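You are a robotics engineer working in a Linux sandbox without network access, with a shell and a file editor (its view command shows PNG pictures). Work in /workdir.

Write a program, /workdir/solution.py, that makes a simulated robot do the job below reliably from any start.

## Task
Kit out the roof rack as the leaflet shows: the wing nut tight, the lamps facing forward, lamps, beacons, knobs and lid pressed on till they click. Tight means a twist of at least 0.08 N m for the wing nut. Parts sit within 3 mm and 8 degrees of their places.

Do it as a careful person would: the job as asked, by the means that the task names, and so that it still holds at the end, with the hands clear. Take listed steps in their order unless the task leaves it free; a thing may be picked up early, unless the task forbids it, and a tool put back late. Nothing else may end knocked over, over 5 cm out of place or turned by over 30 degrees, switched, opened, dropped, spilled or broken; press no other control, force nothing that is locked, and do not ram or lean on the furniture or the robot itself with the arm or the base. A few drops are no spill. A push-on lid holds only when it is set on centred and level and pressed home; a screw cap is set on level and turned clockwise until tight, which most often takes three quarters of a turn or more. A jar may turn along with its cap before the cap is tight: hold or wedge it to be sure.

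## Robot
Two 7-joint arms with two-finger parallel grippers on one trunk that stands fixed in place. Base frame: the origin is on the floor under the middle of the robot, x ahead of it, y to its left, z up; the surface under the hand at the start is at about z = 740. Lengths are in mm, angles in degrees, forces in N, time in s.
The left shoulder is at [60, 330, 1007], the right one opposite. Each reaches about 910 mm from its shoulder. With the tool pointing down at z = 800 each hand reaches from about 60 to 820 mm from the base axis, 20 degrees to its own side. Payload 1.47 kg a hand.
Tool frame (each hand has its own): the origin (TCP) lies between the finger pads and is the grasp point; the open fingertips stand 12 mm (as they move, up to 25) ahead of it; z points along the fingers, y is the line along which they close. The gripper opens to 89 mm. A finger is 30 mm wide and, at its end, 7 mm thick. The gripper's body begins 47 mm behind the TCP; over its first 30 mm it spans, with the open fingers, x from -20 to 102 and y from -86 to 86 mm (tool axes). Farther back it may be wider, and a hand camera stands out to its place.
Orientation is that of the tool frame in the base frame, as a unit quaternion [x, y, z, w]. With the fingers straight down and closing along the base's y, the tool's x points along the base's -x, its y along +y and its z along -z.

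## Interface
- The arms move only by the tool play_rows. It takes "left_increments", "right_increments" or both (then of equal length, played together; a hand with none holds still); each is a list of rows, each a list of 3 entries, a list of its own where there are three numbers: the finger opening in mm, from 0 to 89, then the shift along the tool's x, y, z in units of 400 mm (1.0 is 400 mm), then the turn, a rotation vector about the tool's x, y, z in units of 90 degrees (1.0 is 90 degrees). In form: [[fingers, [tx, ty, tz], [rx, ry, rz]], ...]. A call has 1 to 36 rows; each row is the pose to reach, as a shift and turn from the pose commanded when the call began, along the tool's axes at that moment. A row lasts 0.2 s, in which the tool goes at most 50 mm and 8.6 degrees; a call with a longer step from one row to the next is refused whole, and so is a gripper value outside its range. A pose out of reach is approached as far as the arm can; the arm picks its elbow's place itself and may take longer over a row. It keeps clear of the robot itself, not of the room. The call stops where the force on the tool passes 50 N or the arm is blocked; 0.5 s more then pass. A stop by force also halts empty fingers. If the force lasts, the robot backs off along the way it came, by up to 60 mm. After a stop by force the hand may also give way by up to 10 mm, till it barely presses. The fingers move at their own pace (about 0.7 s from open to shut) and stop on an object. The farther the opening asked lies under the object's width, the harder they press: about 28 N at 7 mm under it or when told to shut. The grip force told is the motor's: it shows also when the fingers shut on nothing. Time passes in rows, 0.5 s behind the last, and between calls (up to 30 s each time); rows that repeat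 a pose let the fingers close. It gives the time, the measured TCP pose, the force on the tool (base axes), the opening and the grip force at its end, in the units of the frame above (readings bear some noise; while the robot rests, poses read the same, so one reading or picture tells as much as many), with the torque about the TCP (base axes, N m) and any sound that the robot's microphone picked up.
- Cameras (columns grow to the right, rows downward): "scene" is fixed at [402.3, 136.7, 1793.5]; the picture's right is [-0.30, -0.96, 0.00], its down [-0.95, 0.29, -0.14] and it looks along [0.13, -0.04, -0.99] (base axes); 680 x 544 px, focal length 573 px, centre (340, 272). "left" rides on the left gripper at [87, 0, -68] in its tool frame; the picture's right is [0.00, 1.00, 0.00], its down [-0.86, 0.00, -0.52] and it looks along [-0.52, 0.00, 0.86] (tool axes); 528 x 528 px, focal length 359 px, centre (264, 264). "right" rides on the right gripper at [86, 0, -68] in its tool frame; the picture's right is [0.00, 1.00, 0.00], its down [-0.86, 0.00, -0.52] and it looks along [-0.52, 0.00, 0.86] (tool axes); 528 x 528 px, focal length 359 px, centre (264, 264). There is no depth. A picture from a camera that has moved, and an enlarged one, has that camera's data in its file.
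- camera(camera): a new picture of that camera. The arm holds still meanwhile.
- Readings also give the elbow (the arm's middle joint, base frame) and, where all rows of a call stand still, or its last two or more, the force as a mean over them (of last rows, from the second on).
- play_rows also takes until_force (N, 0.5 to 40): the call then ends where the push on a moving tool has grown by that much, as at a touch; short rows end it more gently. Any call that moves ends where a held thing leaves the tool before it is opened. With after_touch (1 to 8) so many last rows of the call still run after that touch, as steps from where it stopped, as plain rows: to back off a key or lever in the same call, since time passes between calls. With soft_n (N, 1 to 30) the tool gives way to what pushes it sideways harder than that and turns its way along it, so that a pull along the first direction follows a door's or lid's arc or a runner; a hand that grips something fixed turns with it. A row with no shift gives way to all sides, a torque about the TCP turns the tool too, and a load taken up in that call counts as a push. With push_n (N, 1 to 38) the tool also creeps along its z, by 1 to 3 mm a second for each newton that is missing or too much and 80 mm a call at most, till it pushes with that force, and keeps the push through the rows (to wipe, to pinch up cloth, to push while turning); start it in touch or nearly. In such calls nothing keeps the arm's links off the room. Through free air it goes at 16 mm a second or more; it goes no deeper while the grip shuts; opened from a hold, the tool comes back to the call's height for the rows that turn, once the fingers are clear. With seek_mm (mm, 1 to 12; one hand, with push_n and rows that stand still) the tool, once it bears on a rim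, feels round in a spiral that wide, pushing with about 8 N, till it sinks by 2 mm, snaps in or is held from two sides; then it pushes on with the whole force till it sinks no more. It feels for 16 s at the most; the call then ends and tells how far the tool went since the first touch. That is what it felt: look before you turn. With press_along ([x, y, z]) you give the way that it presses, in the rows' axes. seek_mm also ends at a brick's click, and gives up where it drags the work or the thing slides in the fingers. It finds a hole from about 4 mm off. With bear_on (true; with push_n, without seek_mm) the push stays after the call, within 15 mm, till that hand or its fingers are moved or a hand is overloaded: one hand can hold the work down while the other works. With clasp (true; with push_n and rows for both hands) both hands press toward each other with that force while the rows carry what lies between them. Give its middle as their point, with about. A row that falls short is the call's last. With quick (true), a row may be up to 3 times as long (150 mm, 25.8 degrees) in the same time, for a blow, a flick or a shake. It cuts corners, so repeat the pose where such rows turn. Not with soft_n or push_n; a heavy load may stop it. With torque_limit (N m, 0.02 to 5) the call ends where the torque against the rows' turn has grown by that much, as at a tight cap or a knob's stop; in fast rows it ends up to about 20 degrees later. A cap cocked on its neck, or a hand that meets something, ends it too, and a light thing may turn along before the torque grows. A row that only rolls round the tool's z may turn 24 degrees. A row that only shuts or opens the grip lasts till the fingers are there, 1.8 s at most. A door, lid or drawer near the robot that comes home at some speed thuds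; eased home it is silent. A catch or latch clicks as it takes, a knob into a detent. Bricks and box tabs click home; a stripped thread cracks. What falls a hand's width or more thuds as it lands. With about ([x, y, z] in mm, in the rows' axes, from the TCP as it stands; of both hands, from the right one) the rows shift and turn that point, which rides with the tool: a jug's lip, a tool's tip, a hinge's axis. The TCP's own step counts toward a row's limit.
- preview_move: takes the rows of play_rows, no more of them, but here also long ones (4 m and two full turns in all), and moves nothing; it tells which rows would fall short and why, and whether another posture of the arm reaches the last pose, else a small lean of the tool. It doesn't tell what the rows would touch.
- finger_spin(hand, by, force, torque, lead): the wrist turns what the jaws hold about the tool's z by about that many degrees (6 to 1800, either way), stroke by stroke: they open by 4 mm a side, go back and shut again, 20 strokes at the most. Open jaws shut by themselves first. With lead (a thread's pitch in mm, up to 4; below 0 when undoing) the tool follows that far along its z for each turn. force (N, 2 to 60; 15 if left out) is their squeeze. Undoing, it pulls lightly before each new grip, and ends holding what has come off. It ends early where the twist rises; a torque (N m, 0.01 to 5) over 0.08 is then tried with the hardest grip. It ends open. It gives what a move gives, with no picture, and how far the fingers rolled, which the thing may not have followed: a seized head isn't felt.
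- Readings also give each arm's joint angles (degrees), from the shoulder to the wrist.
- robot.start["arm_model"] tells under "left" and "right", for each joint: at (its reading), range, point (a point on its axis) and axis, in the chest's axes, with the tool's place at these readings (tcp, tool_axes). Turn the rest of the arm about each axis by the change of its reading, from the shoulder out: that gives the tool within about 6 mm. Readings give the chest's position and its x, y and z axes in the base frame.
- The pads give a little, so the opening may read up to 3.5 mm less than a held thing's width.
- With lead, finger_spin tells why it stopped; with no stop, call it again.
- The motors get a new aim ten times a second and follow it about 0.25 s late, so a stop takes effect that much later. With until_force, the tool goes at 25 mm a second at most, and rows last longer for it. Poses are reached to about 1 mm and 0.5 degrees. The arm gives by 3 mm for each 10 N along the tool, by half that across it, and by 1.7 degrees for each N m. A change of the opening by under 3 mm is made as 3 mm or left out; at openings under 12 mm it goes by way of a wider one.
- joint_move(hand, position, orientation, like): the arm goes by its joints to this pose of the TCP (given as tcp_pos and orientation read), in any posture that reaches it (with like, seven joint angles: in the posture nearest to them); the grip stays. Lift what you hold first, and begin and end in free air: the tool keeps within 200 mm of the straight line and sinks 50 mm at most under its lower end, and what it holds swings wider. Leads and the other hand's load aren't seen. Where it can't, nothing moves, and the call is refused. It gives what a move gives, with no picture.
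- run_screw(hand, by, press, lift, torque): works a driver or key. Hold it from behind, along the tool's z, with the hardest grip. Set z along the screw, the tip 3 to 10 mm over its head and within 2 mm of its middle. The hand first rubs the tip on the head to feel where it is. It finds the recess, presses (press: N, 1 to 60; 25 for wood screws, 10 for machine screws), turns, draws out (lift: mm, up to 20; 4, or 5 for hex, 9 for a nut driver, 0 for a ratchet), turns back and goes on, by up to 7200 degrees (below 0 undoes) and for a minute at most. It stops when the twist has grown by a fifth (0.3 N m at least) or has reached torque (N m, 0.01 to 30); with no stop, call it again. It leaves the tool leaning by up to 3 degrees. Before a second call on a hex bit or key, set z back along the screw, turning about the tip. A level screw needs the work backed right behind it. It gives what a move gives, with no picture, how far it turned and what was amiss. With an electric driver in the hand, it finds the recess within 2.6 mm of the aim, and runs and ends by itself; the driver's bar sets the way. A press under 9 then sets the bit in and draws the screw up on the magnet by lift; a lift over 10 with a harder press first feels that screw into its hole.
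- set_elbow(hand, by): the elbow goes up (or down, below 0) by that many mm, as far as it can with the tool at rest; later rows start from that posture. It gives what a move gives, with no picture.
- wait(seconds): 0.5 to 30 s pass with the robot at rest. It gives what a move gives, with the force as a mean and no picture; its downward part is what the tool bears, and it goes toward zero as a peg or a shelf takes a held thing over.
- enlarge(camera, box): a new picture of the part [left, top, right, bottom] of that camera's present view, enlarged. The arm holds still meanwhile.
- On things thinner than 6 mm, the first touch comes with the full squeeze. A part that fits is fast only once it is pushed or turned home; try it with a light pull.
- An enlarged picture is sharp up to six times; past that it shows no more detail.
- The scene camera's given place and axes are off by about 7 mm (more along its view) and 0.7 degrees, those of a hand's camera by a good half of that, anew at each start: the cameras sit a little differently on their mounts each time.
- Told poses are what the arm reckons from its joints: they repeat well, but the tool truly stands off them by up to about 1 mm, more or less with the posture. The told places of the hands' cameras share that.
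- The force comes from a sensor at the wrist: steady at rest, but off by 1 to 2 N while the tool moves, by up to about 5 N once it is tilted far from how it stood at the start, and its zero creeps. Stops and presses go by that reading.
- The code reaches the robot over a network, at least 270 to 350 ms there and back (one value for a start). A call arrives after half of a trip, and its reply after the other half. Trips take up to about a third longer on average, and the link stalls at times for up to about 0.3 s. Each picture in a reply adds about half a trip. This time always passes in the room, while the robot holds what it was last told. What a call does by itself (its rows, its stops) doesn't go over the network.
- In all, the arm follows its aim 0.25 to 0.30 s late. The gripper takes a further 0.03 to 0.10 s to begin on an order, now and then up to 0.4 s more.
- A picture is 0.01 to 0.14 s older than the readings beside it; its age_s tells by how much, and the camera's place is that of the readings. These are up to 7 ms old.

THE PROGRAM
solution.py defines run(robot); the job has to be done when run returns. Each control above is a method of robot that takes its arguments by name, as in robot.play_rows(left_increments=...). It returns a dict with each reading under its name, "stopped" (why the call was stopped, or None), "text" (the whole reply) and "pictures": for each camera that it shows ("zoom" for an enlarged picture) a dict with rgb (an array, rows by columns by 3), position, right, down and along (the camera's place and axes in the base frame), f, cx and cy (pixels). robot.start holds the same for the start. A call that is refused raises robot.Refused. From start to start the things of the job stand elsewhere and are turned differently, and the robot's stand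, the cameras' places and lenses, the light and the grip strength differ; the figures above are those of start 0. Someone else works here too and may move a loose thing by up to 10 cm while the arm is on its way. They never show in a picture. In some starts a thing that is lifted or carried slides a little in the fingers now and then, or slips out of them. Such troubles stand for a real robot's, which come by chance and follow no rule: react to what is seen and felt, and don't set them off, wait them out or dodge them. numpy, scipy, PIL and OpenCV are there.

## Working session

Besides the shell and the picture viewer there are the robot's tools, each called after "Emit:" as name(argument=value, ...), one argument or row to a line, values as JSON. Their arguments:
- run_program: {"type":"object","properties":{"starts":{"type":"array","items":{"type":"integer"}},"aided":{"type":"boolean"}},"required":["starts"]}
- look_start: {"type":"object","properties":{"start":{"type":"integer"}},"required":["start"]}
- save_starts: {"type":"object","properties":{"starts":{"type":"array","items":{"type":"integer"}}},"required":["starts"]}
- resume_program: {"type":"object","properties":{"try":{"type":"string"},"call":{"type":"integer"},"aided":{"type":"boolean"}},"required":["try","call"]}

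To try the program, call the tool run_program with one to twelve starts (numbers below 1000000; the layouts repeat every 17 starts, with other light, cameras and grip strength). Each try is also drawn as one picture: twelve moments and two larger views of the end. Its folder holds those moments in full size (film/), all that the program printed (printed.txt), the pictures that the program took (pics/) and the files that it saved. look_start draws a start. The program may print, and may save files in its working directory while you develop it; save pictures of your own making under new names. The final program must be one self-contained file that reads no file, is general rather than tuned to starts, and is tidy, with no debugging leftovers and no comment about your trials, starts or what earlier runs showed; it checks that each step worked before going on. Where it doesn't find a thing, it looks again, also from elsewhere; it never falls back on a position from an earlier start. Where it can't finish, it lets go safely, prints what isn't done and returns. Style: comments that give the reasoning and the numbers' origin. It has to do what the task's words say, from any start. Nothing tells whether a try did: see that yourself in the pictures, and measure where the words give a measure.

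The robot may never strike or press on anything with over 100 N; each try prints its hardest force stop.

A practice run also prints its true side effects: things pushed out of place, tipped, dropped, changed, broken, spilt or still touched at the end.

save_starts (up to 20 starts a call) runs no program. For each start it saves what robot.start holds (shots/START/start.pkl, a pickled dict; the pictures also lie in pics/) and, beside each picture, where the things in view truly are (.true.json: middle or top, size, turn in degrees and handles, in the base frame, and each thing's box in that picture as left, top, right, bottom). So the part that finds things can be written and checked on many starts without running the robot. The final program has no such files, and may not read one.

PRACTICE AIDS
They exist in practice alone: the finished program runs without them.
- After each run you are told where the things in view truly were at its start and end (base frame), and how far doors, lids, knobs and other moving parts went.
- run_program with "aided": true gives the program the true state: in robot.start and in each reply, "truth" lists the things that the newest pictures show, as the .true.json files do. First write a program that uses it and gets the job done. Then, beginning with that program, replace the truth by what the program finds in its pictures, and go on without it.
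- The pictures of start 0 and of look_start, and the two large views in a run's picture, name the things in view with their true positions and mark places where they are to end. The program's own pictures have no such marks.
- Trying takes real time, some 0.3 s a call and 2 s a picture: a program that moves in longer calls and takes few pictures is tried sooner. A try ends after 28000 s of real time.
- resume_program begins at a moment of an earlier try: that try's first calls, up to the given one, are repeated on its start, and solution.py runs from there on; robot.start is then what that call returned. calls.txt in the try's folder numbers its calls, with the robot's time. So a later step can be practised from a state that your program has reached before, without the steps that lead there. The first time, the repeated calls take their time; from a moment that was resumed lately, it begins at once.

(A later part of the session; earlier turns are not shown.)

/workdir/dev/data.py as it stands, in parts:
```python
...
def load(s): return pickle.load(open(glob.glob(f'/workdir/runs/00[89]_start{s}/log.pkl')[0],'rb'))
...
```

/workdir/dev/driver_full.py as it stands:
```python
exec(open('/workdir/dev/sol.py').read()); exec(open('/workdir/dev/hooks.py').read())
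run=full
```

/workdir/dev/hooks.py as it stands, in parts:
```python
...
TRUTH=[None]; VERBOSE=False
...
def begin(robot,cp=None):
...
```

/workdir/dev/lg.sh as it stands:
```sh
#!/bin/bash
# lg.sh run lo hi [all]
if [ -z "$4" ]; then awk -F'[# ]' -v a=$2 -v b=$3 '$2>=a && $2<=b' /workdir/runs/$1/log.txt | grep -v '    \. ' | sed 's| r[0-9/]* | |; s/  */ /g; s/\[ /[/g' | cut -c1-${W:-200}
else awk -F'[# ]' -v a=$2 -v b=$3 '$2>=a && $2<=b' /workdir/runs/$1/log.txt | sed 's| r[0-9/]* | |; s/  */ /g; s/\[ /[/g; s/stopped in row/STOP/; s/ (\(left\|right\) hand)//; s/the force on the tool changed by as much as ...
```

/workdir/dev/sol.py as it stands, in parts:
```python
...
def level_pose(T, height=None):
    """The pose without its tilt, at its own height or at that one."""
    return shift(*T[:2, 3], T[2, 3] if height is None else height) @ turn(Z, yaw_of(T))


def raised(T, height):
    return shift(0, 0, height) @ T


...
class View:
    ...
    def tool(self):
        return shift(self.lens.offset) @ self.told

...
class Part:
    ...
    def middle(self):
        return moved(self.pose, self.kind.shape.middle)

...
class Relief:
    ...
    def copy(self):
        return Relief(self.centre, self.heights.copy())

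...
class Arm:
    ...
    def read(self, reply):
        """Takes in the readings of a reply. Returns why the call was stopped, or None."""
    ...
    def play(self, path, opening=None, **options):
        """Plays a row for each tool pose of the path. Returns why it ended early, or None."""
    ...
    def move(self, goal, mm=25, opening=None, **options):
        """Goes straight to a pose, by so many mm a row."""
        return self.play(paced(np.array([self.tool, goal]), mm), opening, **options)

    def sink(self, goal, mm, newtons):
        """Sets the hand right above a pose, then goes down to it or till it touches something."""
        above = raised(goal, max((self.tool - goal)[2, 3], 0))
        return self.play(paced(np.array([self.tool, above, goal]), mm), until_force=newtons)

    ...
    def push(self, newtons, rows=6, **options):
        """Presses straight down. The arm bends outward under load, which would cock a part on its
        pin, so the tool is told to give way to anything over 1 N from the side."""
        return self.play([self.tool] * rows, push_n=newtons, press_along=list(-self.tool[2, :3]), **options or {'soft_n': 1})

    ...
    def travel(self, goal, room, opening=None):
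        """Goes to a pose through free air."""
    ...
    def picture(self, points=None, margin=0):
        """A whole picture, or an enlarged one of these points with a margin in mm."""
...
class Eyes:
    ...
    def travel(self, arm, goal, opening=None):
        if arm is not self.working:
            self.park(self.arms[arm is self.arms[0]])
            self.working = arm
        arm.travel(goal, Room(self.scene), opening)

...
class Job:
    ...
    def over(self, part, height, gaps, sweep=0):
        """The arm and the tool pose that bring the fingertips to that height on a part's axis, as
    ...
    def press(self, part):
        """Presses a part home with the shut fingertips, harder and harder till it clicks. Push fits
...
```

View /workdir/view/a.png

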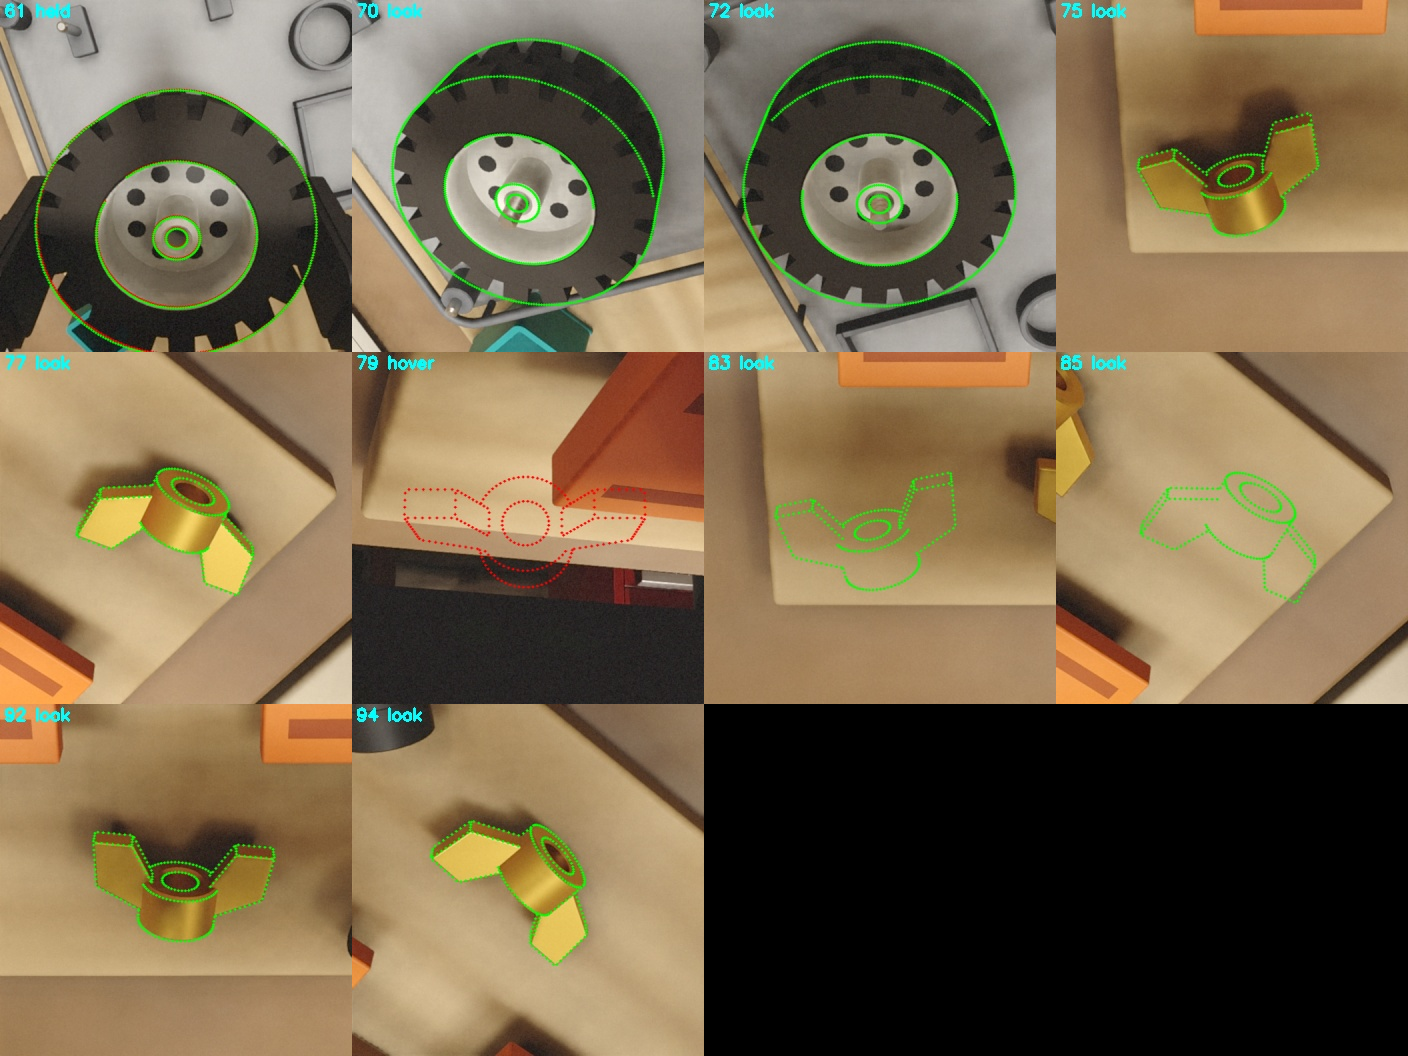

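```bash
cd /workdir && W=175 dev/lg.sh 028_start123 388 426 a | grep -v "high\|slid"; W=170 dev/lg.sh 028_start123 80 135 | grep -v "glance\|home"
```

```text
#388 t888 . r [527.4 296.8 769.9] tilt [9.7 17. ] gap 14.0 16.3 F [0.4 -0.7 0.1] M [0.09, 0.04, 0.0] 
#389 t889 . r [527.1 296.9 790.2] tilt [9.8 17. ] gap 14.0 15.9 F [0.7 -0.2 0.1] M [0.04, 0.09, 0.01] 
#390 t893 . r [755. -82. 835.8] tilt [19.8 0.2] gap 14.0 15.2 F [0. -0.7 0. ] M [0.11, -0.03, 0.01] 
#391 t893 held knob [391] [751.83 -81.64 811.74] tilt 0.5 yaw 180 c0.99 e0.80 [0.19 0. -0.02 0.01 0.05 0.01] ('ladder knob', [0.8, 0.4, -0.3], 1, -126.0)
#392 t893 glance 392 [-0.02 0.15 -0.02 -0.03 0.02 0.13] 0.58 200.31
#393 t896 . r [756.9 -80.2 833.4] tilt [19.2 0.3] gap 14.0 15.3 F [0. -0.4 -0.1] M [0.08, -0.03, 0.0] 
#394 t897 . r [757.1 -80.9 829.2] tilt [19.3 -0.3] gap 14.0 15.5 F [-0.1 -0.1 0.1] M [0.03, -0.04, -0.02] 
#395 t899 . r [756.5 -79.9 825.8] tilt [19.9 0.1] gap 14.0 15.6 F [0.3 -1. 0.8] M [0.05, 0.08, 0.0] STOP 5: touch 
#396 t901 . r [756.7 -79.7 826. ] tilt [20.2 0.2] gap 14.0 14.8 F [-0.1 -1.1 5.7] M [0.02, 0.11, -0.01] 
#397 t903 . r [756.1 -80.3 820.5] tilt [20.2 0.3] gap 13.5 15.2 F [-0.1 -1.3 7.1] M [0.08, 0.14, 0.0] 
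#397 t903 mounted knob False
#398 t904 . r [756. -80.3 820.6] tilt [20.2 0.3] gap 18.9 0.1 F [0.2 -0.7 -0.1] M [0.11, 0.01, 0.01] 
#399 t906 . r [755.1 -80.9 834.4] tilt [19.7 0.2] gap 18.9 0.1 F [0.1 -0.4 -0.1] M [0.07, -0.01, 0.0] 
#400 t911 . r [756.7 -82.3 842.4] tilt [8.3 3.3] gap 0.0 19.4 F [0.3 -0.1 0. ] M [0.04, 0.03, -0.02] 
#401 t912 . r [755.1 -82.5 831.5] tilt [8.5 2.8] gap 0.0 19.5 F [0.2 -0.2 -0.2] M [0.05, 0.0, -0.01] 
#402 t914 . r [756.7 -81.7 826.9] tilt [8.3 3.3] gap 0.0 19.4 F [-0.4 -0.5 1.5] M [0.07, -0.02, -0.02] STOP 7: touch 
#403 t916 . r [757.4 -81.7 825.7] tilt [8.8 3.4] gap 0.0 19.4 F [-2. -0.8 11.7] M [0.07, 0.04, -0.02] 
#404 t918 . r [757.1 -81.8 825.2] tilt [9.3 3.6] gap 0.0 18.7 F [-1.2 -1.1 17.4] M [0.09, 0.03, -0.01] 
#405 t920 . r [756.8 -81.8 824.5] tilt [9.4 3.7] gap 0.0 18.8 F [0.2 -0.3 24.5] M [0.12, 0.01, -0.02] 
#406 t923 . r [757.6 -82. 825.5] tilt [9.5 4.5] gap 0.0 19.6 F [-1. -1. 3.6] M [0.16, 0.07, 0.0] STOP 6: the arm was blocked (hand on something outside) stops so far: 1
#407 t925 . r [757.5 -82. 825.6] tilt [9.5 4.5] gap 0.0 19.0 F [0.4 -0.3 0.5] M [0.09, 0.02, -0.01] stops so far: 1
#407 t925 pressed False 1 [1.5 0.47 -1.56] 9.0
#408 t926 . r [755.8 -83. 847.2] tilt [8.6 3.1] gap 0.0 19.5 F [-0.3 -1. -0.3] M [0.17, -0.08, -0.01] stops so far: 1
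#409 t928 . r [728.9 -82.4 878.6] tilt [13.8 4.8] gap 88.3 0.0 F [0.8 -0.8 0. ] M [0.13, 0.1, 0.01] stops so far: 1
#410 t928 glance 410 [-0.37 -0.65 -0.83 -0.05 0.05 -0.03] 0.75 412.36
#412 t935 . r [735.4 -92.6 879. ] tilt [14. 5.2] gap 88.3 0.0 F [0.2 -1. 0. ] M [0.13, 0.01, 0.01] stops so far: 1
#413 t936 . r [735.3 -92.2 879. ] tilt [14. 4.8] gap 88.3 0.1 F [0.4 -0.6 0.3] M [0.09, 0.04, 0.0] stops so far: 1
#414 t936 look knob [411, 414] [753.19 -80.26 795.74] tilt 0.0 yaw -180 c0.95 e0.87 ('ladder knob', [0.2, 0.7, 0.7], 0, -130.0)
#414 t936 home? knob [0.47 0.8 1.39 -0. 0. -0.16]
#415 t943 . r [755.4 -83. 843.2] tilt [8.5 3. ] gap 0.0 19.4 F [-0.5 -0.2 0.6] M [0.04, -0.08, -0.02] stops so far: 1
#416 t944 . r [756.3 -82.4 841.4] tilt [8.2 3. ] gap 0.0 19.7 F [-0.2 -0.1 0.3] M [0.02, -0.04, -0.03] stops so far: 1
#417 t946 . r [755.8 -82.8 830.8] tilt [8.7 3.2] gap 0.0 19.8 F [0.4 0.1 0.1] M [0.0, 0.04, -0.02] stops so far: 1
#418 t948 . r [758.3 -82.3 825.6] tilt [8.2 3. ] gap 0.0 19.4 F [0.4 -0.5 1.1] M [0.08, 0.01, -0.01] STOP 6: touch stops so far: 1
#419 t950 . r [758. -82.4 825. ] tilt [8.4 3.3] gap 0.0 19.5 F [-2.1 -1.7 11.8] M [0.04, 0.13, -0.02] stops so far: 1
#420 t952 . r [757.9 -82.5 824.8] tilt [8.7 3.5] gap 0.0 19.0 F [-1.7 -1. 17.6] M [0.09, 0.11, -0.02] stops so far: 1
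#421 t954 . r [757.8 -82.7 824.5] tilt [8.8 4.1] gap 0.0 18.9 F [-0.8 -1.3 25. ] M [0.11, 0.02, -0.02] stops so far: 1
#422 t957 . r [758.3 -82.5 825.5] tilt [9.2 4.6] gap 0.0 19.5 F [-1.1 -0.9 3.4] M [0.05, 0.04, -0.01] STOP 6: the arm was blocked (hand on something outside) stops so far: 2
#423 t959 . r [758.3 -82.6 825.6] tilt [9.2 4.4] gap 0.0 19.7 F [0.2 -0.4 0.7] M [0.08, -0.02, -0.02] stops so far: 2
#423 t959 pressed True 2 [1.93 -0.15 -1.15] 9.0
#424 t960 . r [756.4 -83.8 846. ] tilt [8.4 3.3] gap 0.0 19.6 F [-0.1 -0.5 0.1] M [0.09, -0.02, -0.01] stops so far: 2
#425 t962 . r [728. -80.3 878. ] tilt [14.1 4.7] gap 88.8 0.1 F [0.2 -0.9 0.5] M [0.15, 0.04, 0.02] stops so far: 2
#426 t962 glance 426 [-0.15 0.18 -1.11 -0.04 0.06 0.03] 0.74 416.54
#84 t218 look wing nut [82, 84] [829.39 192.59 747.79] tilt 70.8 yaw -86 c0.72 e0.87 ('wing nut', [0.4, 0.6, -1.2], 71, -85.0)
#84 t218 cornered
#84 t218 free wing nut None 21.6
#93 t252 look wing nut [91, 93] [829.57 193.02 747.64] tilt 70.7 yaw -87 c0.74 e0.87 ('wing nut', [0.6, 0.0, -1.4], 71, -86.0)
#93 t252 cornered
#93 t252 free wing nut None 21.45
#102 t284 look wing nut [100, 102] [829.64 193.24 747.58] tilt 70.9 yaw -88 c0.71 e0.87 ('wing nut', [0.6, 0.2, -1.4], 71, -87.0)
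#102 t284 cornered
#102 t284 free wing nut (17.52, 32.0) None
#104 t294 hover wing nut [104] [829.68 193.5 747.58] tilt 71.0 yaw -88 c-0.44 e0.86 [0.03 0.26 0. 0.01 -0.08 0.09] ('wing nut', [0.7, 0.5, -1.4], 71, -87.0)
#110 t305 held wing nut [110] [518.73 116.11 784.13] tilt 69.4 yaw 0 c0.79 e0.81 [0.03 -0.12 -0.18 -0.44 -1.43 0.44] ('wing nut', [-0.3, 1.1, -0.9], 71, 0.0)
#112 t310 set down [-0.3 0.13 -1.03]
#119 t322 look wing nut [117, 119] [518.87 110.41 754.27] tilt 121.4 yaw -0 c0.48 e0.81 ('wing nut', [-0.1, 0.4, -0.7], 121, 0.0)
#119 t322 move wing nut right 53.21 31.8 False [518.81 97.64 775.25 -126.26 126.87 1.56] [519.06 115.75 779.86 -39. -145.55 -10.45]
#122 t336 hover wing nut [122] [519.45 110.02 754.23] tilt 121.5 yaw -0 c0.47 e0.91 [0.58 -0.39 -0.05 0.04 0. 0.04] ('wing nut', [0.4, 0.0, -0.8], 121, 0.0)
#128 t352 held wing nut [128] [518.75 114.94 780.13] tilt 87.9 yaw -120 c-0.11 e0.82 [-0.26 -0.06 -0.61 0.16 1.75 -0.18] ('wing nut', [-0.3, 0.9, 0.1], 89, -120.0)
#130 t358 set down [-0.2 0.23 0.12]
```

```bash
cd /workdir && for r in runs/023_* runs/028_*; do echo $r; awk '/=== STEP/{s=$NF} /heard/{h=$0; sub(/.* F /,"",h); sub(/M \[[^]]*\]/,"",h); H=H h} / pressed /{p=$0; sub(/.*pressed/,"",p); if(s=="knob") print "  ",s,p,substr(H,1,90); H=""} /home\? knob/{if($0 !~ /[0-9][0-9]\.[0-9]+ /) {q=$0; sub(/.*home/,"",q); print "      ",q}}' $r/log.txt | sed 's/  */ /g'; done; grep -h "heard" runs/023_*/log.txt runs/028_*/log.txt | sed 's/.*heard/heard/; s/stops so far.*//' | sed 's/[0-9.]\+/N/g' | sort | uniq -c
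```

```text
runs/023_start120
 knob True 1 [-0.58 0.95 -1.38] 0.0 [-1. 0.3 16.8] heard: snap
 ? knob [-0.29 -0.18 0.8 0. 0. -1.39]
 knob True 1 [-2.12 -0.49 -1.58] 0.0 [ 0.5 0.9 16.6] heard: snap
 ? knob [ 1.04 -0.7 1.18 -0. 0. -5.63]
runs/023_start121
 knob True 1 [-2.11 0.77 -0.98] 0.0 [-1.6 0.8 17.4] heard: snap
 ? knob [ 0.47 0.15 0.48 -0. -0. 7.23]
 knob True 1 [-1.13 -0.54 -0.56] 0.0 [ 0.7 1.8 17.3] heard: snap
 ? knob [ 0.79 -0.95 1.81 -0. -0. 2.08]
runs/023_start124
 knob True 1 [-1.78 1.27 -1.01] 0.0 [-1. 0.4 16.3] heard: snap
 ? knob [0.76 0.94 1.46 0. 0. 0.74]
 knob True 1 [-2.61 -1.67 -1.37] 0.0 [-0.1 0. 16.4] heard: snap
 ? knob [ 0.98 -0.65 0.85 -0. 0. 6.69]
runs/023_start125
 knob True 1 [-2.16 1.06 -0.26] 0.0 [-1. 0.7 17. ] heard: snap
 ? knob [-0.07 -0.51 0.99 -0. 0. 0.15]
 knob True 1 [-2.68 -1.3 -1.26] 0.0 [-0.8 -0.3 16.7] heard: snap
 ? knob [ 0.29 0.03 0.95 0. -0. 0.98]
runs/028_start119
 knob True 1 [-2.89 2.26 -1.05] 0.0 [-1.1 0.5 16.8] heard: snap
 ? knob [ 0.25 -0.21 0.93 0. 0. -0.33]
 knob True 1 [-1.19 -0.33 0.21] 0.0 [-0.7 -0.5 16.5] heard: snap
 ? knob [-0.18 -0.03 0.76 0. 0. 2.25]
runs/028_start122
 knob True 1 [-1.24 1.05 -0.66] 0.0 [-1.5 1.9 16.9] heard: snap
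 ? knob [ 0.08 -0.13 0.73 -0. 0. -0.86]
 knob True 1 [-1.2 -0.61 -1.49] 0.0 [-0.8 0.1 17.2] heard: snap
 ? knob [ 0.68 -0.73 0.74 -0. -0. -6.78]
runs/028_start123
 knob True 1 [-3.12 -0.59 -1. ] 0.0 [-0.6 -0.8 16.9] heard: snap
 ? knob [ 0.1 0.11 0.99 0. 0. -0.17]
 knob False 1 [ 1.5 0.47 -1.56] 9.0 
 ? knob [ 0.47 0.8 1.39 -0. 0. -0.16]
 knob True 2 [ 1.93 -0.15 -1.15] 9.0 
 ? knob [ 0.7 0.76 1.02 -0. 0. -0.64]
runs/028_start126
 knob True 1 [-3.39 -0.43 -1.07] 0.0 [-0.3 -0.4 14. ] heard: snap
 ? knob [ 0.03 -0.17 1.14 -0. -0. 1.22]
 knob True 1 [-3.62 -1.35 -1.01] 0.0 [-1.4 -1.7 17.1] heard: snap
 ? knob [ 0.3 -0.6 1.3 -0. -0. -0.14]
     64 heard: snap
      3 heard: snap / 
```

```bash
cd /workdir; sed -n 60,201p src/b_models.py
```

```text
    """Four walls, 2.9 mm thick, round a hollow."""
    (x, y), a, b = at, length / 2, width / 2
    return ([box((x - a - 2.9, x + a + 2.9), (y + s * b, y + s * (b + 2.9)), (0, height)) for s in (1, -1)]
            + [box((x + s * a, x + s * (a + 2.9)), (y - b, y + b), (0, height)) for s in (1, -1)])


def rail(start, end):
    section = moved(swing(Z, np.subtract(end, start)), circle(2.2, 0, n=16))
    return np.vstack([section + start, section + end])


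STUD, COOLER_FRAME, BIG_RING, SMALL_RING = (58, 27), (-32, 42), (-32, -18), (-32, -58)
LADDER_PINS, POSTS = [(17, -52), (89, -52)], [(118, 68), (118, -68)]
CAN_FRAMES, LAMP_PINS = [(-86, y) for y in (50, 0, -50)], [(-128, y) for y in (57, 19, -19, -57)]

RACK = Shape([pin(STUD, 2.9, 0, 41), box((-134.8, -121.3), (-81.7, 81.7), (0, BAR)),
              lathe([(17.5, 0), (17.5, 9)], BIG_RING), lathe([(10.9, 0), (10.9, 9)], SMALL_RING),
              rail((-120, 82, 11.3), (124, 82, 11.3)), rail((-120, -82, 11.3), (124, -82, 11.3)),
              rail((129.2, -72, 11.3), (129.2, 72, 11.3))]
             + [box((x - 5.9, x + 5.9), (y - 11.9, y + 11.9), (0, 7)) for x, y in LADDER_PINS]
             + [pin(at, 2.45, 7, 27) for at in LADDER_PINS]
             + [lathe([(6.8, 0), (6.8, 13)], at) for at in POSTS] + [pin(at, 2.3, 13, 19.3) for at in POSTS]
             + [pin(at, 2.45, BAR, 20) for at in LAMP_PINS]
             + frame(COOLER_FRAME, 37.1, 55.2, 6.2)
             + [wall for at in CAN_FRAMES for wall in frame(at, 18.15, 36.25, 7)],
             [(circle(15, 9, BIG_RING), Z), (circle(8.4, 9, SMALL_RING), Z)], spacing=2.5)

# The deck, the ladders' two trestles and the five spare pins in the board.
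DECK = box((-135, 133), (-85, 85), (BOARD, 0))
FIXTURES = ([box((x - 3.4, x + 3.4), (187, 303), (BOARD, BOARD + 10)) for x in (-45.3, -89)]
            + [pin(at, 2.5, BOARD, BOARD + 9) for at in
               [(-122, -130), (-122, -182), (-122, -232), (-122, -283), (120, 150)]])
BOARD_X, BOARD_Y, TABLE_FRONT, TABLE_SIDE = (-171.5, 157.5), (-304.5, 304.5), -211, 333

# The things on the next tables are not looked at, so the hands keep out of these blocks.
NEXT_DOOR = [box(xs, (side * 415, side * 630), (TABLE, TABLE + height))
             for side in (1, -1) for xs, height in (((-200, 400), 45), ((150, 400), 320))]

# The leaflet on its foot, from the middle of its lower edge. It leans back by 25 to 33 degrees
# and is 420 mm wide; this block holds all of that.
LEAFLET = np.array([(x, y, z) for y in (-222, 222) for x, z in ((-3, 0), (140, 315), (200, 315), (200, 0))], float)


# ---------------------------------------------------------------------------------------------
# The loose parts, measured from pictures. Each stands on z = 0 as it will on the rack.
# ---------------------------------------------------------------------------------------------

# A hold: the direction that the fingers close along, the part's width there, the patch that the
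# pads bear on (ranges of x, y and z, midway between them), and whether it is firm enough for mounting.
Hold = collections.namedtuple('Hold', 'closing width xs ys zs firm', defaults=[True])
NIL = (0, 0)


class Kind:
    """A kind of part.

    pieces: (colour, corners), the colour that marks the part first; 'pale' is for small grey or
    white pieces, which show poorly in the shade. fold: in how many turns about its z it looks
    the same, 0 for any. rests: which of its directions can point up when it lies still.
    rock: by how many degrees it may lean when it is let go and still fall on its foot, about
    half its tipping angle. rolls: whether it can lie on any side."""

    def __init__(self, name, pieces, fold, rests, holds, rock=0, rolls=False, outlines=()):
        self.name, self.fold, self.rests, self.holds, self.rock, self.rolls = name, fold, rests, holds, rock, rolls
        self.colours = [colour for colour, _ in pieces]
        self.shape = Shape([corners for _, corners in pieces], outlines, spacing=1.0)
        self.height = self.shape.corners[:, 2].max()

    def rest_near(self, up):
        rests = self.rests + [rest * [-1, -1, 1] for rest in self.rests if self.fold == 2]
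        return min(rests + [unit(up * [1, 1, 0] + 1e-6 * X)] * self.rolls, key=lambda rest: angle_between(rest, up))


def block(length, width, foot, top, radius, steps):
    """A block with all its edges rounded, in so many steps."""
    a = np.linspace(0, np.pi / 2, steps + 1)
    return np.vstack([rounded(length - 2 * inset, width - 2 * inset, max(2.6 - inset, 0.2), z)
                      for inset, rise in radius * (1 - np.stack([np.cos(a), np.sin(a)], 1)) for z in (foot + rise, top - rise)])


def jerry_can(colour):
    handles = np.array([(x, y, z) for x, z in ((-16, 40), (-13.6, 46.7), (3.1, 46.7), (5.3, 40)) for y in (-6, 6)])
    can = Kind(colour + ' can', [(colour, block(35, 17, 0, 40.2, 2.4, 2)), (colour, handles),
                                 ('pale', lathe([(4.1, 40.2), (4.1, 45.7)], (11.4, 0), 16))],
               1, [Z, Y, -Y, X, -X],
               [Hold(Y, 17, (-14, 14), NIL, (3, 37)), Hold(X, 35, NIL, (-6, 6), (3, 37)),
                Hold(Z, 46.7, (-12, 2), (-5, 5), (23.4, 23.4), False)], rock=8)
    # The three thin handles have no outline that a block could match.
    can.shape.drop((can.shape.points[:, 2] > 40.1) & (can.shape.points[:, 0] < 6))
    return can


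def lamp_head(profile):
    return moved(shift(0, 0, 21) @ turn(Y, 90), lathe(profile))


WING = np.array([(x, y, z) for x, z in ((5.8, 2.3), (14.9, 6.9), (15.9, 15.7), (9.2, 15.7), (5.1, 8.5))
                 for y in (-2, 2)])

WHEEL = Kind('wheel', [('black', lathe([(43, 0), (43, 30)], n=48)), ('pale', lathe([(24.6, 29), (24.6, 30.2)], n=48))],
             0, [Z], [Hold(Y, 84, NIL, NIL, (2, 29))], outlines=[(circle(r, 30.3), Z) for r in (7.2, 3.3)])
NUT = Kind('wing nut', [('yellow', lathe([(7, 0), (7, 8.3)])), ('yellow', WING), ('yellow', WING * [-1, 1, 1])],
           2, [Z, Y, -Z, np.array([0, 0.853, -0.521])],
           [Hold(Y, 14, NIL, NIL, (1, 8.2)), Hold(X, 31.8, NIL, (-2, 2), (7.5, 15.7), False),
            Hold(Z, 15.7, (-13, 13), (-2, 2), (7.9, 7.9), False)], rock=22,
           outlines=[(circle(4.1, 0), -Z), (circle(3.3, 8.3), Z)])
LADDER = Kind('sand ladder', [('orange', box((-52, 52), (-14.8, 14.8), (0, 6)))],
              2, [Z], [Hold(Y, 30, (-12, 12), NIL, (0.5, 6))], outlines=[(circle(3.3, 6, (x, 0), 16), Z) for x in (-36, 36)])
KNOB = Kind('knob', [('black', lathe([(6.8, 0), (7, 0.7), (7, 11.3), (6.2, 12.1)]))],
            0, [Z, -Z, X], [Hold(Y, 14, NIL, NIL, (0.5, 11.3)), Hold(Z, 12.1, (-5, 5), (-5, 5), (6, 6), False)],
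            rock=25, rolls=True, outlines=[(circle(3.6, 0), -Z)])
BEACON = Kind('beacon', [('orange', lathe([(7.5, 9), (7.5, 17), (6, 21), (2.5, 22)])), ('black', lathe([(8, 0), (8, 9)]))],
              0, [Z, X], [Hold(Y, 15.5, NIL, NIL, (1, 17)), Hold(Z, 22, (-2, 2), (-2, 2), (11, 11), False)],
              rock=18, rolls=True)
COOLER = Kind('cooler', [('teal', np.vstack([rounded(54, 36, 4, z) for z in (1, 26)]))],
              2, [Z, -Z, X, Y], [Hold(Y, 36, (-22, 22), NIL, (3, 26)), Hold(X, 54, NIL, (-13, 13), (3, 26))], rock=15,
              outlines=[(rounded(47.8, 29.8, 0.3, 26), Z)])
LID = Kind('lid', [('white', block(54.9, 37.1, 4, 11.3, 1.3, 4)), ('white', box((-23.5, 23.5), (-14.5, 14.5), (0, 4)))],
           2, [Z, -Z], [Hold(Y, 37, (-22, 22), NIL, (5, 10.5)), Hold(X, 55, NIL, (-13, 13), (5, 10.5))])
EXTINGUISHER = Kind('extinguisher', [('red', lathe([(7.6, 25.3), (7.6, 31.5), (2.7, 38)])),
                                     ('red', lathe([(7.6, 0.5), (7.6, 14.3)])),
                                     ('pale', lathe([(7.6, 14.3), (7.6, 25.3)])),
                                     ('pale', lathe([(2.6, 38), (2.6, 42.8)], n=16)),
                                     ('black', box((-3, 7), (-1.5, 1.5), (42.8, 45.2)))],
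                    1, [Z, X, -X, Y, -Y],
                    [Hold(turn(Z, yaw)[:3, 0], 15, NIL, NIL, (2, 31)) for yaw in range(0, 180, 15)], rock=7, rolls=True)
BOTTLE = Kind('gas bottle', [('yellow', lathe([(14, 0.5), (14, 30.7), (11, 37.5), (7, 40)])),
                             ('yellow', lathe([(8, 40), (8, 47)]))],
              0, [Z, X], [Hold(Y, 27.5, NIL, NIL, (2, 30)), Hold(Z, 46.5, (-6, 6), (-6, 6), (23.7, 23.7), False)],
              rock=14, rolls=True, outlines=[(circle(5.4, 47), Z)])
CANS = [jerry_can(colour) for colour in ('red', 'green', 'blue')]
# The lamp's lens looks along its -x.
LAMP = Kind('lamp', [('black', lamp_head([(11, -6), (10, 4), (5, 8)])), ('black', lathe([(6, 0), (6, 10.1)])),
                     ('pale', lamp_head([(9.9, -6), (9.9, -6.5), (9.4, -7), (0.5, -8)]))],
            1, [X, Z, -X, Y, -Y],
            [Hold(X, 16, NIL, (-4, 4), (17, 25)), Hold(Y, 21.5, (-6, 4), NIL, (21, 21), False),
             Hold(Z, 32, (-6, 4), NIL, (16, 16), False)], rock=6, outlines=[(circle(3.5, 0), -Z)])
LAMP.shape.drop(LAMP.shape.points[:, 0] < -7.05)

# What the kit holds, the big and plainly coloured things first: that is the order of searching.
KIT = ([WHEEL, COOLER, LID, LADDER, LADDER] + CANS
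       + [BOTTLE, EXTINGUISHER, BEACON, BEACON, NUT] + [LAMP] * 4 + [KNOB] * 2)
```

```bash
cd /workdir && ls runs/028_start123 | grep -v cp_ ; sed -n '395,398p;403,407p' runs/028_start123/calls.txt | cut -c1-200; grep -h " pressed " runs/02[38]_*/log.txt | awk '$NF>0' | cut -c1-90; W=150 dev/lg.sh 028_start123 352 368 a | grep -v slid | cut -c1-150
```

```text
calls.txt
film
film.png
log.txt
o
pics
printed.txt
solution.py
v
395 898.7 s play_rows
396 900.8 s play_rows
397 902.8 s play_rows
398 904.5 s play_rows
403 916.2 s play_rows
404 918.3 s play_rows
405 920.3 s play_rows
406 922.9 s play_rows
407 925.0 s play_rows
#476 t985 r1280/115 pressed True 1 [-0.9   0.58 -0.47] 9.0
#407 t925 r1118/118 pressed False 1 [ 1.5   0.47 -1.56] 9.0
#423 t959 r1165/120 pressed True 2 [ 1.93 -0.15 -1.15] 9.0
#500 t1130 r1355/144 pressed True 1 [ 6.49 -0.61 -5.69] 19.0
#600 t1351 r1627/167 pressed False 1 [ 0.44 -1.28 -1.22] 14.0
#628 t1407 r1722/172 pressed False 1 [ 1.48 -0.92 -1.07] 14.0
#642 t1440 r1777/173 pressed True 2 [ 0.79 -0.68  0.35] 14.0
#352 t815 hover knob [352] [744.37 90.63 754.59] tilt 0.0 yaw 162 c0.84 e0.65 [0.04 -0.04 0.02 0.01 -0.04 -0.04] ('ladder knob', [0.4, 0.6, -0.4], 0, 
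#353 t818 . l [749.3 89.3 797.3] tilt [13.9 -4.6] gap 20.5 0.0 F [0.3 -0.1 0.3] M [0.01, 0.03, 0.02] 
#354 t820 . l [749.6 89. 780.2] tilt [14.3 -4.9] gap 20.5 0.0 F [0.6 0.2 0.4] M [-0.03, 0.09, -0.01] 
#355 t821 . l [749.6 89. 780.5] tilt [14.3 -4.9] gap 14.0 18.7 F [0.4 0.1 0.4] M [-0.01, 0.06, 0.01] 
#356 t823 . l [749.1 89. 798.4] tilt [14.2 -4.8] gap 14.0 19.3 F [0.3 0.1 -0.1] M [-0.02, 0.04, -0.01] 
#357 t825 . l [686.1 -85.1 840.5] tilt [12.9 -7.3] gap 14.0 18.9 F [0.6 0.1 0.1] M [-0.03, 0.07, -0.02] 
#358 t825 held knob [358] [681.79 -82.1 814.83] tilt 0.3 yaw 150 c0.96 e0.81 [-0.21 -0.02 -0.43 0.03 -0.21 0.01] ('ladder knob', [0.8, -0.1, -0.2], 0,
#359 t825 glance 359 [0.04 0.47 0.18 0.05 -0.05 0.02] 0.71 454.32
#360 t828 . l [686.3 -83.8 834.2] tilt [12.9 -7.2] gap 14.0 19.0 F [0.3 -0.1 0.3] M [0.01, 0.05, 0.01] 
#361 t829 . l [685.4 -84. 831.1] tilt [13. -7.8] gap 14.0 19.2 F [0.3 -0.1 0.3] M [0.02, 0.03, 0.01] 
#362 t831 . l [686. -83.6 826.4] tilt [13.4 -7.7] gap 14.0 19.2 F [0.1 0.2 0.2] M [-0.03, 0.06, 0.0] STOP 6: touch 
#362 t831 high [-0.01 -0.21 6.21 -0. 0.37 0.14]
#363 t833 . l [685.3 -83.5 822.1] tilt [13.4 -7.7] gap 14.0 19.3 F [-0.1 0.2 3.4] M [0.03, 0.09, 0.01] 
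#363 t833 high [0.65 0.06 1.91 -0. 0.37 0.14]
#363 t833 high [0.65 0.06 1.91 -0. 0.37 0.14]
#363 t833 high [0.65 0.06 1.91 -0. 0.37 0.14]
#363 t833 high [0.65 0.06 1.91 -0. 0.37 0.14]
#363 t833 mounted knob False
#364 t835 . l [685.1 -83. 819.2] tilt [13. -7.8] gap 18.9 0.0 F [0.3 -0.2 0.3] M [0.02, 0.04, 0.01] 
#365 t836 . l [685.2 -82.9 841.6] tilt [13. -7.8] gap 18.9 0.0 F [0.3 0.1 0.4] M [-0.02, 0.04, 0.0] 
#366 t842 . l [274.2 512.1 1048.9] tilt [0. 0.2] gap 18.9 0.0 F [0.2 -0.3 0.2] M [0.05, 0.01, 0.02] 
#367 t846 . r [680.1 -81.4 839.2] tilt [-0.4 0. ] gap 0.0 18.3 F [-0.2 -0.5 -0.1] M [0.06, -0.05, -0.02] 
#368 t848 . r [681.2 -80.8 832. ] tilt [0.2 0.3] gap 0.0 17.8 F [-0.1 -0.2 -0.4] M [0.04, -0.04, -0.02] 
```

```bash
cd /workdir && cp solution.py dev/driver_full.py && ls runs/028_start123/cp_39* runs/028_start123/cp_40* && cat > solution.py <<'E'
exec(open('/workdir/dev/sol.py').read()); exec(open('/workdir/dev/hooks.py').read())
def run(robot):
    now=robot.start
    job=begin(robot,'/workdir/runs/028_start123/cp_392.pkl'); CALLS[0]=399
    arm=job.arms[1]; part,held=arm.load[:2]; arm.load=None; arm.opening=19; arm.read(now)
    grip=arm.tool.copy(); grip[:3,3]=[756.1,-80.3,820.5]; part.pose=level_pose(grip@held)
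    print(now['text'])
    def pull():
        job.eyes.travel(arm,raised(grip,25),20); arm.move(grip,3,until_force=4); arm.grip(6)
        for k in range(4):
            arm.play([raised(grip,1.5*(k+1))]*3); print('pull',arm.tool[2,3].round(1),arm.force,arm.gap)
        arm.move(grip,1,until_force=4); arm.grip(20); arm.move(raised(grip,25),8)
    job.press(part); print('fast',part.fast,arm.sounds)
    pull()
E
```

```text
runs/028_start123/cp_392.pkl
runs/028_start123/cp_408.pkl
```

Emit:
resume_program(
  try="028_start123",
  call=399,
  aided=true,
)

```text
start 123: the program ran to its end; ended at 948 s after 19 calls; force stops 0; side effects: none; picture: runs/029_start123/film.png
truly, at the start (base frame, mm): model jerry can middle [500.0, -205.0, 772.0], turned -153.0 degrees; model jerry can middle [853.0, -76.0, 757.0], turned 157.0 degrees; model jerry can middle [731.0, -147.0, 772.0], turned 78.0 degrees; model cooler middle [482.0, 39.0, 760.0], turned 156.0 degrees; model gas bottle middle [693.0, -304.0, 772.0], turned -166.0 degrees; model fire extinguisher middle [877.0, -286.0, 763.0], turned 62.0 degrees; spare wheel middle [767.0, 284.0, 762.0], turned 16.0 degrees; sand ladder middle [597.0, 245.0, 762.0], turned -90.0 degrees; sand ladder middle [597.0, 183.0, 762.0], turned -90.0 degrees; cooler lid middle [595.0, -272.0, 755.0], turned -157.0 degrees; wing nut middle [829.0, 192.0, 749.0], turned -85.0 degrees; ladder knob middle [525.0, 293.0, 746.0], turned -65.0 degrees; ladder knob middle [744.0, 90.0, 755.0], turned 109.0 degrees; beacon middle [850.0, 19.0, 748.0], turned -100.0 degrees; beacon middle [509.0, -154.0, 757.0], turned -54.0 degrees; spot lamp middle [622.0, -364.0, 748.0], turned 123.0 degrees
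truly, at the end (base frame, mm): model jerry can middle [500.0, -205.0, 772.0], turned -153.0 degrees; model jerry can middle [853.0, -76.0, 757.0], turned 157.0 degrees; model jerry can middle [731.0, -147.0, 772.0], turned 78.0 degrees; model cooler middle [482.0, 39.0, 760.0], turned 156.0 degrees; model gas bottle middle [693.0, -304.0, 772.0], turned -166.0 degrees; model fire extinguisher middle [877.0, -286.0, 763.0], turned 62.0 degrees; spare wheel middle [720.0, -2.0, 784.0], turned -90.0 degrees; sand ladder middle [715.0, -81.0, 786.0], turned 90.0 degrees; sand ladder middle [717.0, -80.0, 780.0], turned -90.0 degrees; cooler lid middle [595.0, -272.0, 755.0], turned -157.0 degrees; wing nut middle [721.0, -2.0, 807.0], turned 0.0 degrees; ladder knob middle [752.0, -81.0, 797.0], turned -131.0 degrees; ladder knob middle [680.0, -81.0, 796.0], turned 97.0 degrees; beacon middle [850.0, 19.0, 748.0], turned -100.0 degrees; beacon middle [509.0, -154.0, 757.0], turned -54.0 degrees; spot lamp middle [622.0, -364.0, 748.0], turned 123.0 degrees
t: 905.9
left_tcp_pos: [274.0, 511.6, 1049.6]
left_orientation: [1.0, -0.002, 0.0, -0.002]
left_contact_force: [0.4, 0.0, 0.1]
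left_wrist_torque: [-0.01, 0.05, 0.0]
left_finger_gap: 18.9
left_gripper_force: 0.0
left_joint angles: [16.0, -53.4, -35.4, 135.5, -28.0, 91.9, -8.2]
left_elbow: [-132.7, 416.9, 1215.9]
right_tcp_pos: [754.4, -81.7, 834.1]
right_orientation: [0.985, 0.004, 0.175, -0.001]
right_contact_force: [0.1, -0.4, -0.1]
right_wrist_torque: [0.07, -0.01, 0.0]
right_finger_gap: 18.9
right_gripper_force: 0.0
right_joint angles: [48.5, 58.2, -43.4, 71.5, 38.9, 45.2, 2.9]
right_elbow: [264.9, -152.0, 1128.8]
right joints allow a turn about the tool's z of: [180.0, -220.0]
chest position: [0.2, -0.1, 1006.9]
chest axes: [[1.0, 0.0, 0.0], [0.0, 1.0, 0.0], [0.0, 0.0, 1.0]]
fast False []
pull 822.3 [ 0.3 -0.7  0. ] 13.5
pull 823.5 [ 3.3 -0.2  0.6] 13.5
pull 823.8 [ 2.1 -0.9 -0.6] 13.5
pull 827.0 [ 0.  -0.6  0.2] 13.5
```

```bash
cd /workdir && W=150 dev/lg.sh 028_start123 368 374 a | cut -c1-130; W=150 dev/lg.sh 029_start123 400 410 a | cut -c1-130; cat > solution.py <<'E'
exec(open('/workdir/dev/sol.py').read()); exec(open('/workdir/dev/hooks.py').read())
def run(robot):
    now=robot.start
    job=begin(robot,'/workdir/runs/028_start123/cp_392.pkl'); CALLS[0]=399
    arm=job.arms[1]; part,held=arm.load[:2]; arm.load=None; arm.opening=19; arm.read(now)
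    grip=arm.tool.copy(); grip[:3,3]=[756.1,-80.3,820.5]; part.pose=level_pose(grip@held)
    def tr(tag):
        v=arm.picture(part.middle[None],25); cv2.imwrite(f'z{CALLS[0]}.png',v.rgb[...,::-1])
        t=[t for t in TRUTH[0] if t['name']=='ladder knob' and t['centre'][0]>720]
        print(tag,arm.tool[:3,3].round(1),arm.force,[{k:x[k] for k in ('centre','tilt','yaw') if k in x} for x in t],arm.sounds)
    tr('before'); print([t for t in TRUTH[0] if t['name']=='ladder knob'][0])
    arm,tool=job.over(part,part.kind.height,(0,0))
    job.eyes.travel(arm,raised(tool,15),0); tr('over')
    arm.sink(raised(tool,4),4,4); arm.sink(raised(tool,-7),2,4); tr('touch')
    for n in 4,6,8,10,12,15,18: arm.push(n); tr(n)
    arm.push(1); arm.move(raised(tool,20),8); tr('after')
E
```

```text
#368 t848 . r [681.2 -80.8 832. ] tilt [0.2 0.3] gap 0.0 17.8 F [-0.1 -0.2 -0.4] M [0.04, -0.04, -0.02] 
#369 t850 . r [679.9 -80.5 826.9] tilt [0.3 -0.2] gap 0.0 18.2 F [0.4 -0.3 0.6] M [0.04, 0.06, -0.02] STOP 6: touch 
#370 t852 . r [679.8 -80.5 826.5] tilt [0.5 -0.1] gap 0.0 17.5 F [0.3 -0.5 10.7] M [0.03, -0.03, -0.02] 
#371 t854 . r [679.8 -80.7 825.4] tilt [0.7 -0.1] gap 0.0 17.8 F [-0.6 -0.8 16.9] M [0.05, 0.07, -0.02] heard: snap
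#372 t856 . r [677.3 -81.4 825.7] tilt [0.1 -0.4] gap 0.0 18.3 F [1.8 0. 2.4] M [0.08, 0.0, -0.03] 
#372 t856 pressed True 1 [-3.12 -0.59 -1. ] 0.0
#373 t857 . r [680.1 -81.5 845.6] tilt [-0.2 0.1] gap 0.0 17.8 F [0.3 -0.9 -0.4] M [0.14, 0.03, -0.03] 
#374 t860 . r [657.7 -83. 879.3] tilt [13.6 5.7] gap 88.8 0.0 F [0.1 -0.6 0.1] M [0.1, -0.02, -0.02] 
#400 t911 . r [755.9 -81.7 842.6] tilt [8.6 3. ] gap 0.0 18.7 F [0.1 -0.4 -0.2] M [0.07, -0.02, -0.01] 
#401 t913 . r [755.6 -82.8 831.7] tilt [8.5 3. ] gap 0.0 18.8 F [0.2 -0.5 0.2] M [0.08, 0.0, -0.02] 
#402 t915 . r [757.3 -82.4 827. ] tilt [8. 3.] gap 0.0 19.3 F [-0.3 -0.3 1.2] M [0.05, 0.01, -0.02] STOP 6: touch 
#403 t917 . r [757.4 -82.2 826.3] tilt [8.7 3.2] gap 0.0 18.9 F [0.1 -0.9 10.3] M [0.07, 0.03, -0.01] 
#404 t919 . r [757.5 -82.8 824.9] tilt [8.6 3.5] gap 0.0 19.3 F [0.5 -0.3 16.2] M [0.09, 0.04, -0.02] 
#405 t921 . r [757.5 -83. 824.6] tilt [8.8 4.1] gap 0.0 19.1 F [-0.5 -0.8 24.6] M [0.08, 0.08, -0.02] 
#406 t924 . r [758. -83.1 825.6] tilt [9.5 4.9] gap 0.0 19.7 F [0.7 0.2 2.5] M [0.04, 0.0, -0.03] STOP 6: the arm was blocked (han
#407 t926 . r [757.9 -83. 825.7] tilt [9.6 4.8] gap 0.0 19.7 F [0.5 -0.2 0.5] M [0.05, 0.02, -0.03] stops so far: 1
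#407 t926 pressed False 1 [1.97 -0.48 -1.48] 9.0
#408 t928 . r [755.8 -82.6 846.8] tilt [8.3 3. ] gap 0.0 19.2 F [0.6 -0.7 0.2] M [0.11, 0.07, -0.01] stops so far: 1
#409 t932 . r [755.6 -80.3 845.6] tilt [19.7 0.2] gap 20.0 0.1 F [0.5 -0.8 0.2] M [0.12, 0.06, 0.01] stops so far: 1
#410 t934 . r [756.7 -80.1 820.3] tilt [19.6 0.1] gap 20.0 0.1 F [0.3 -0.5 0. ] M [0.08, 0.02, 0.0] stops so far: 1
```

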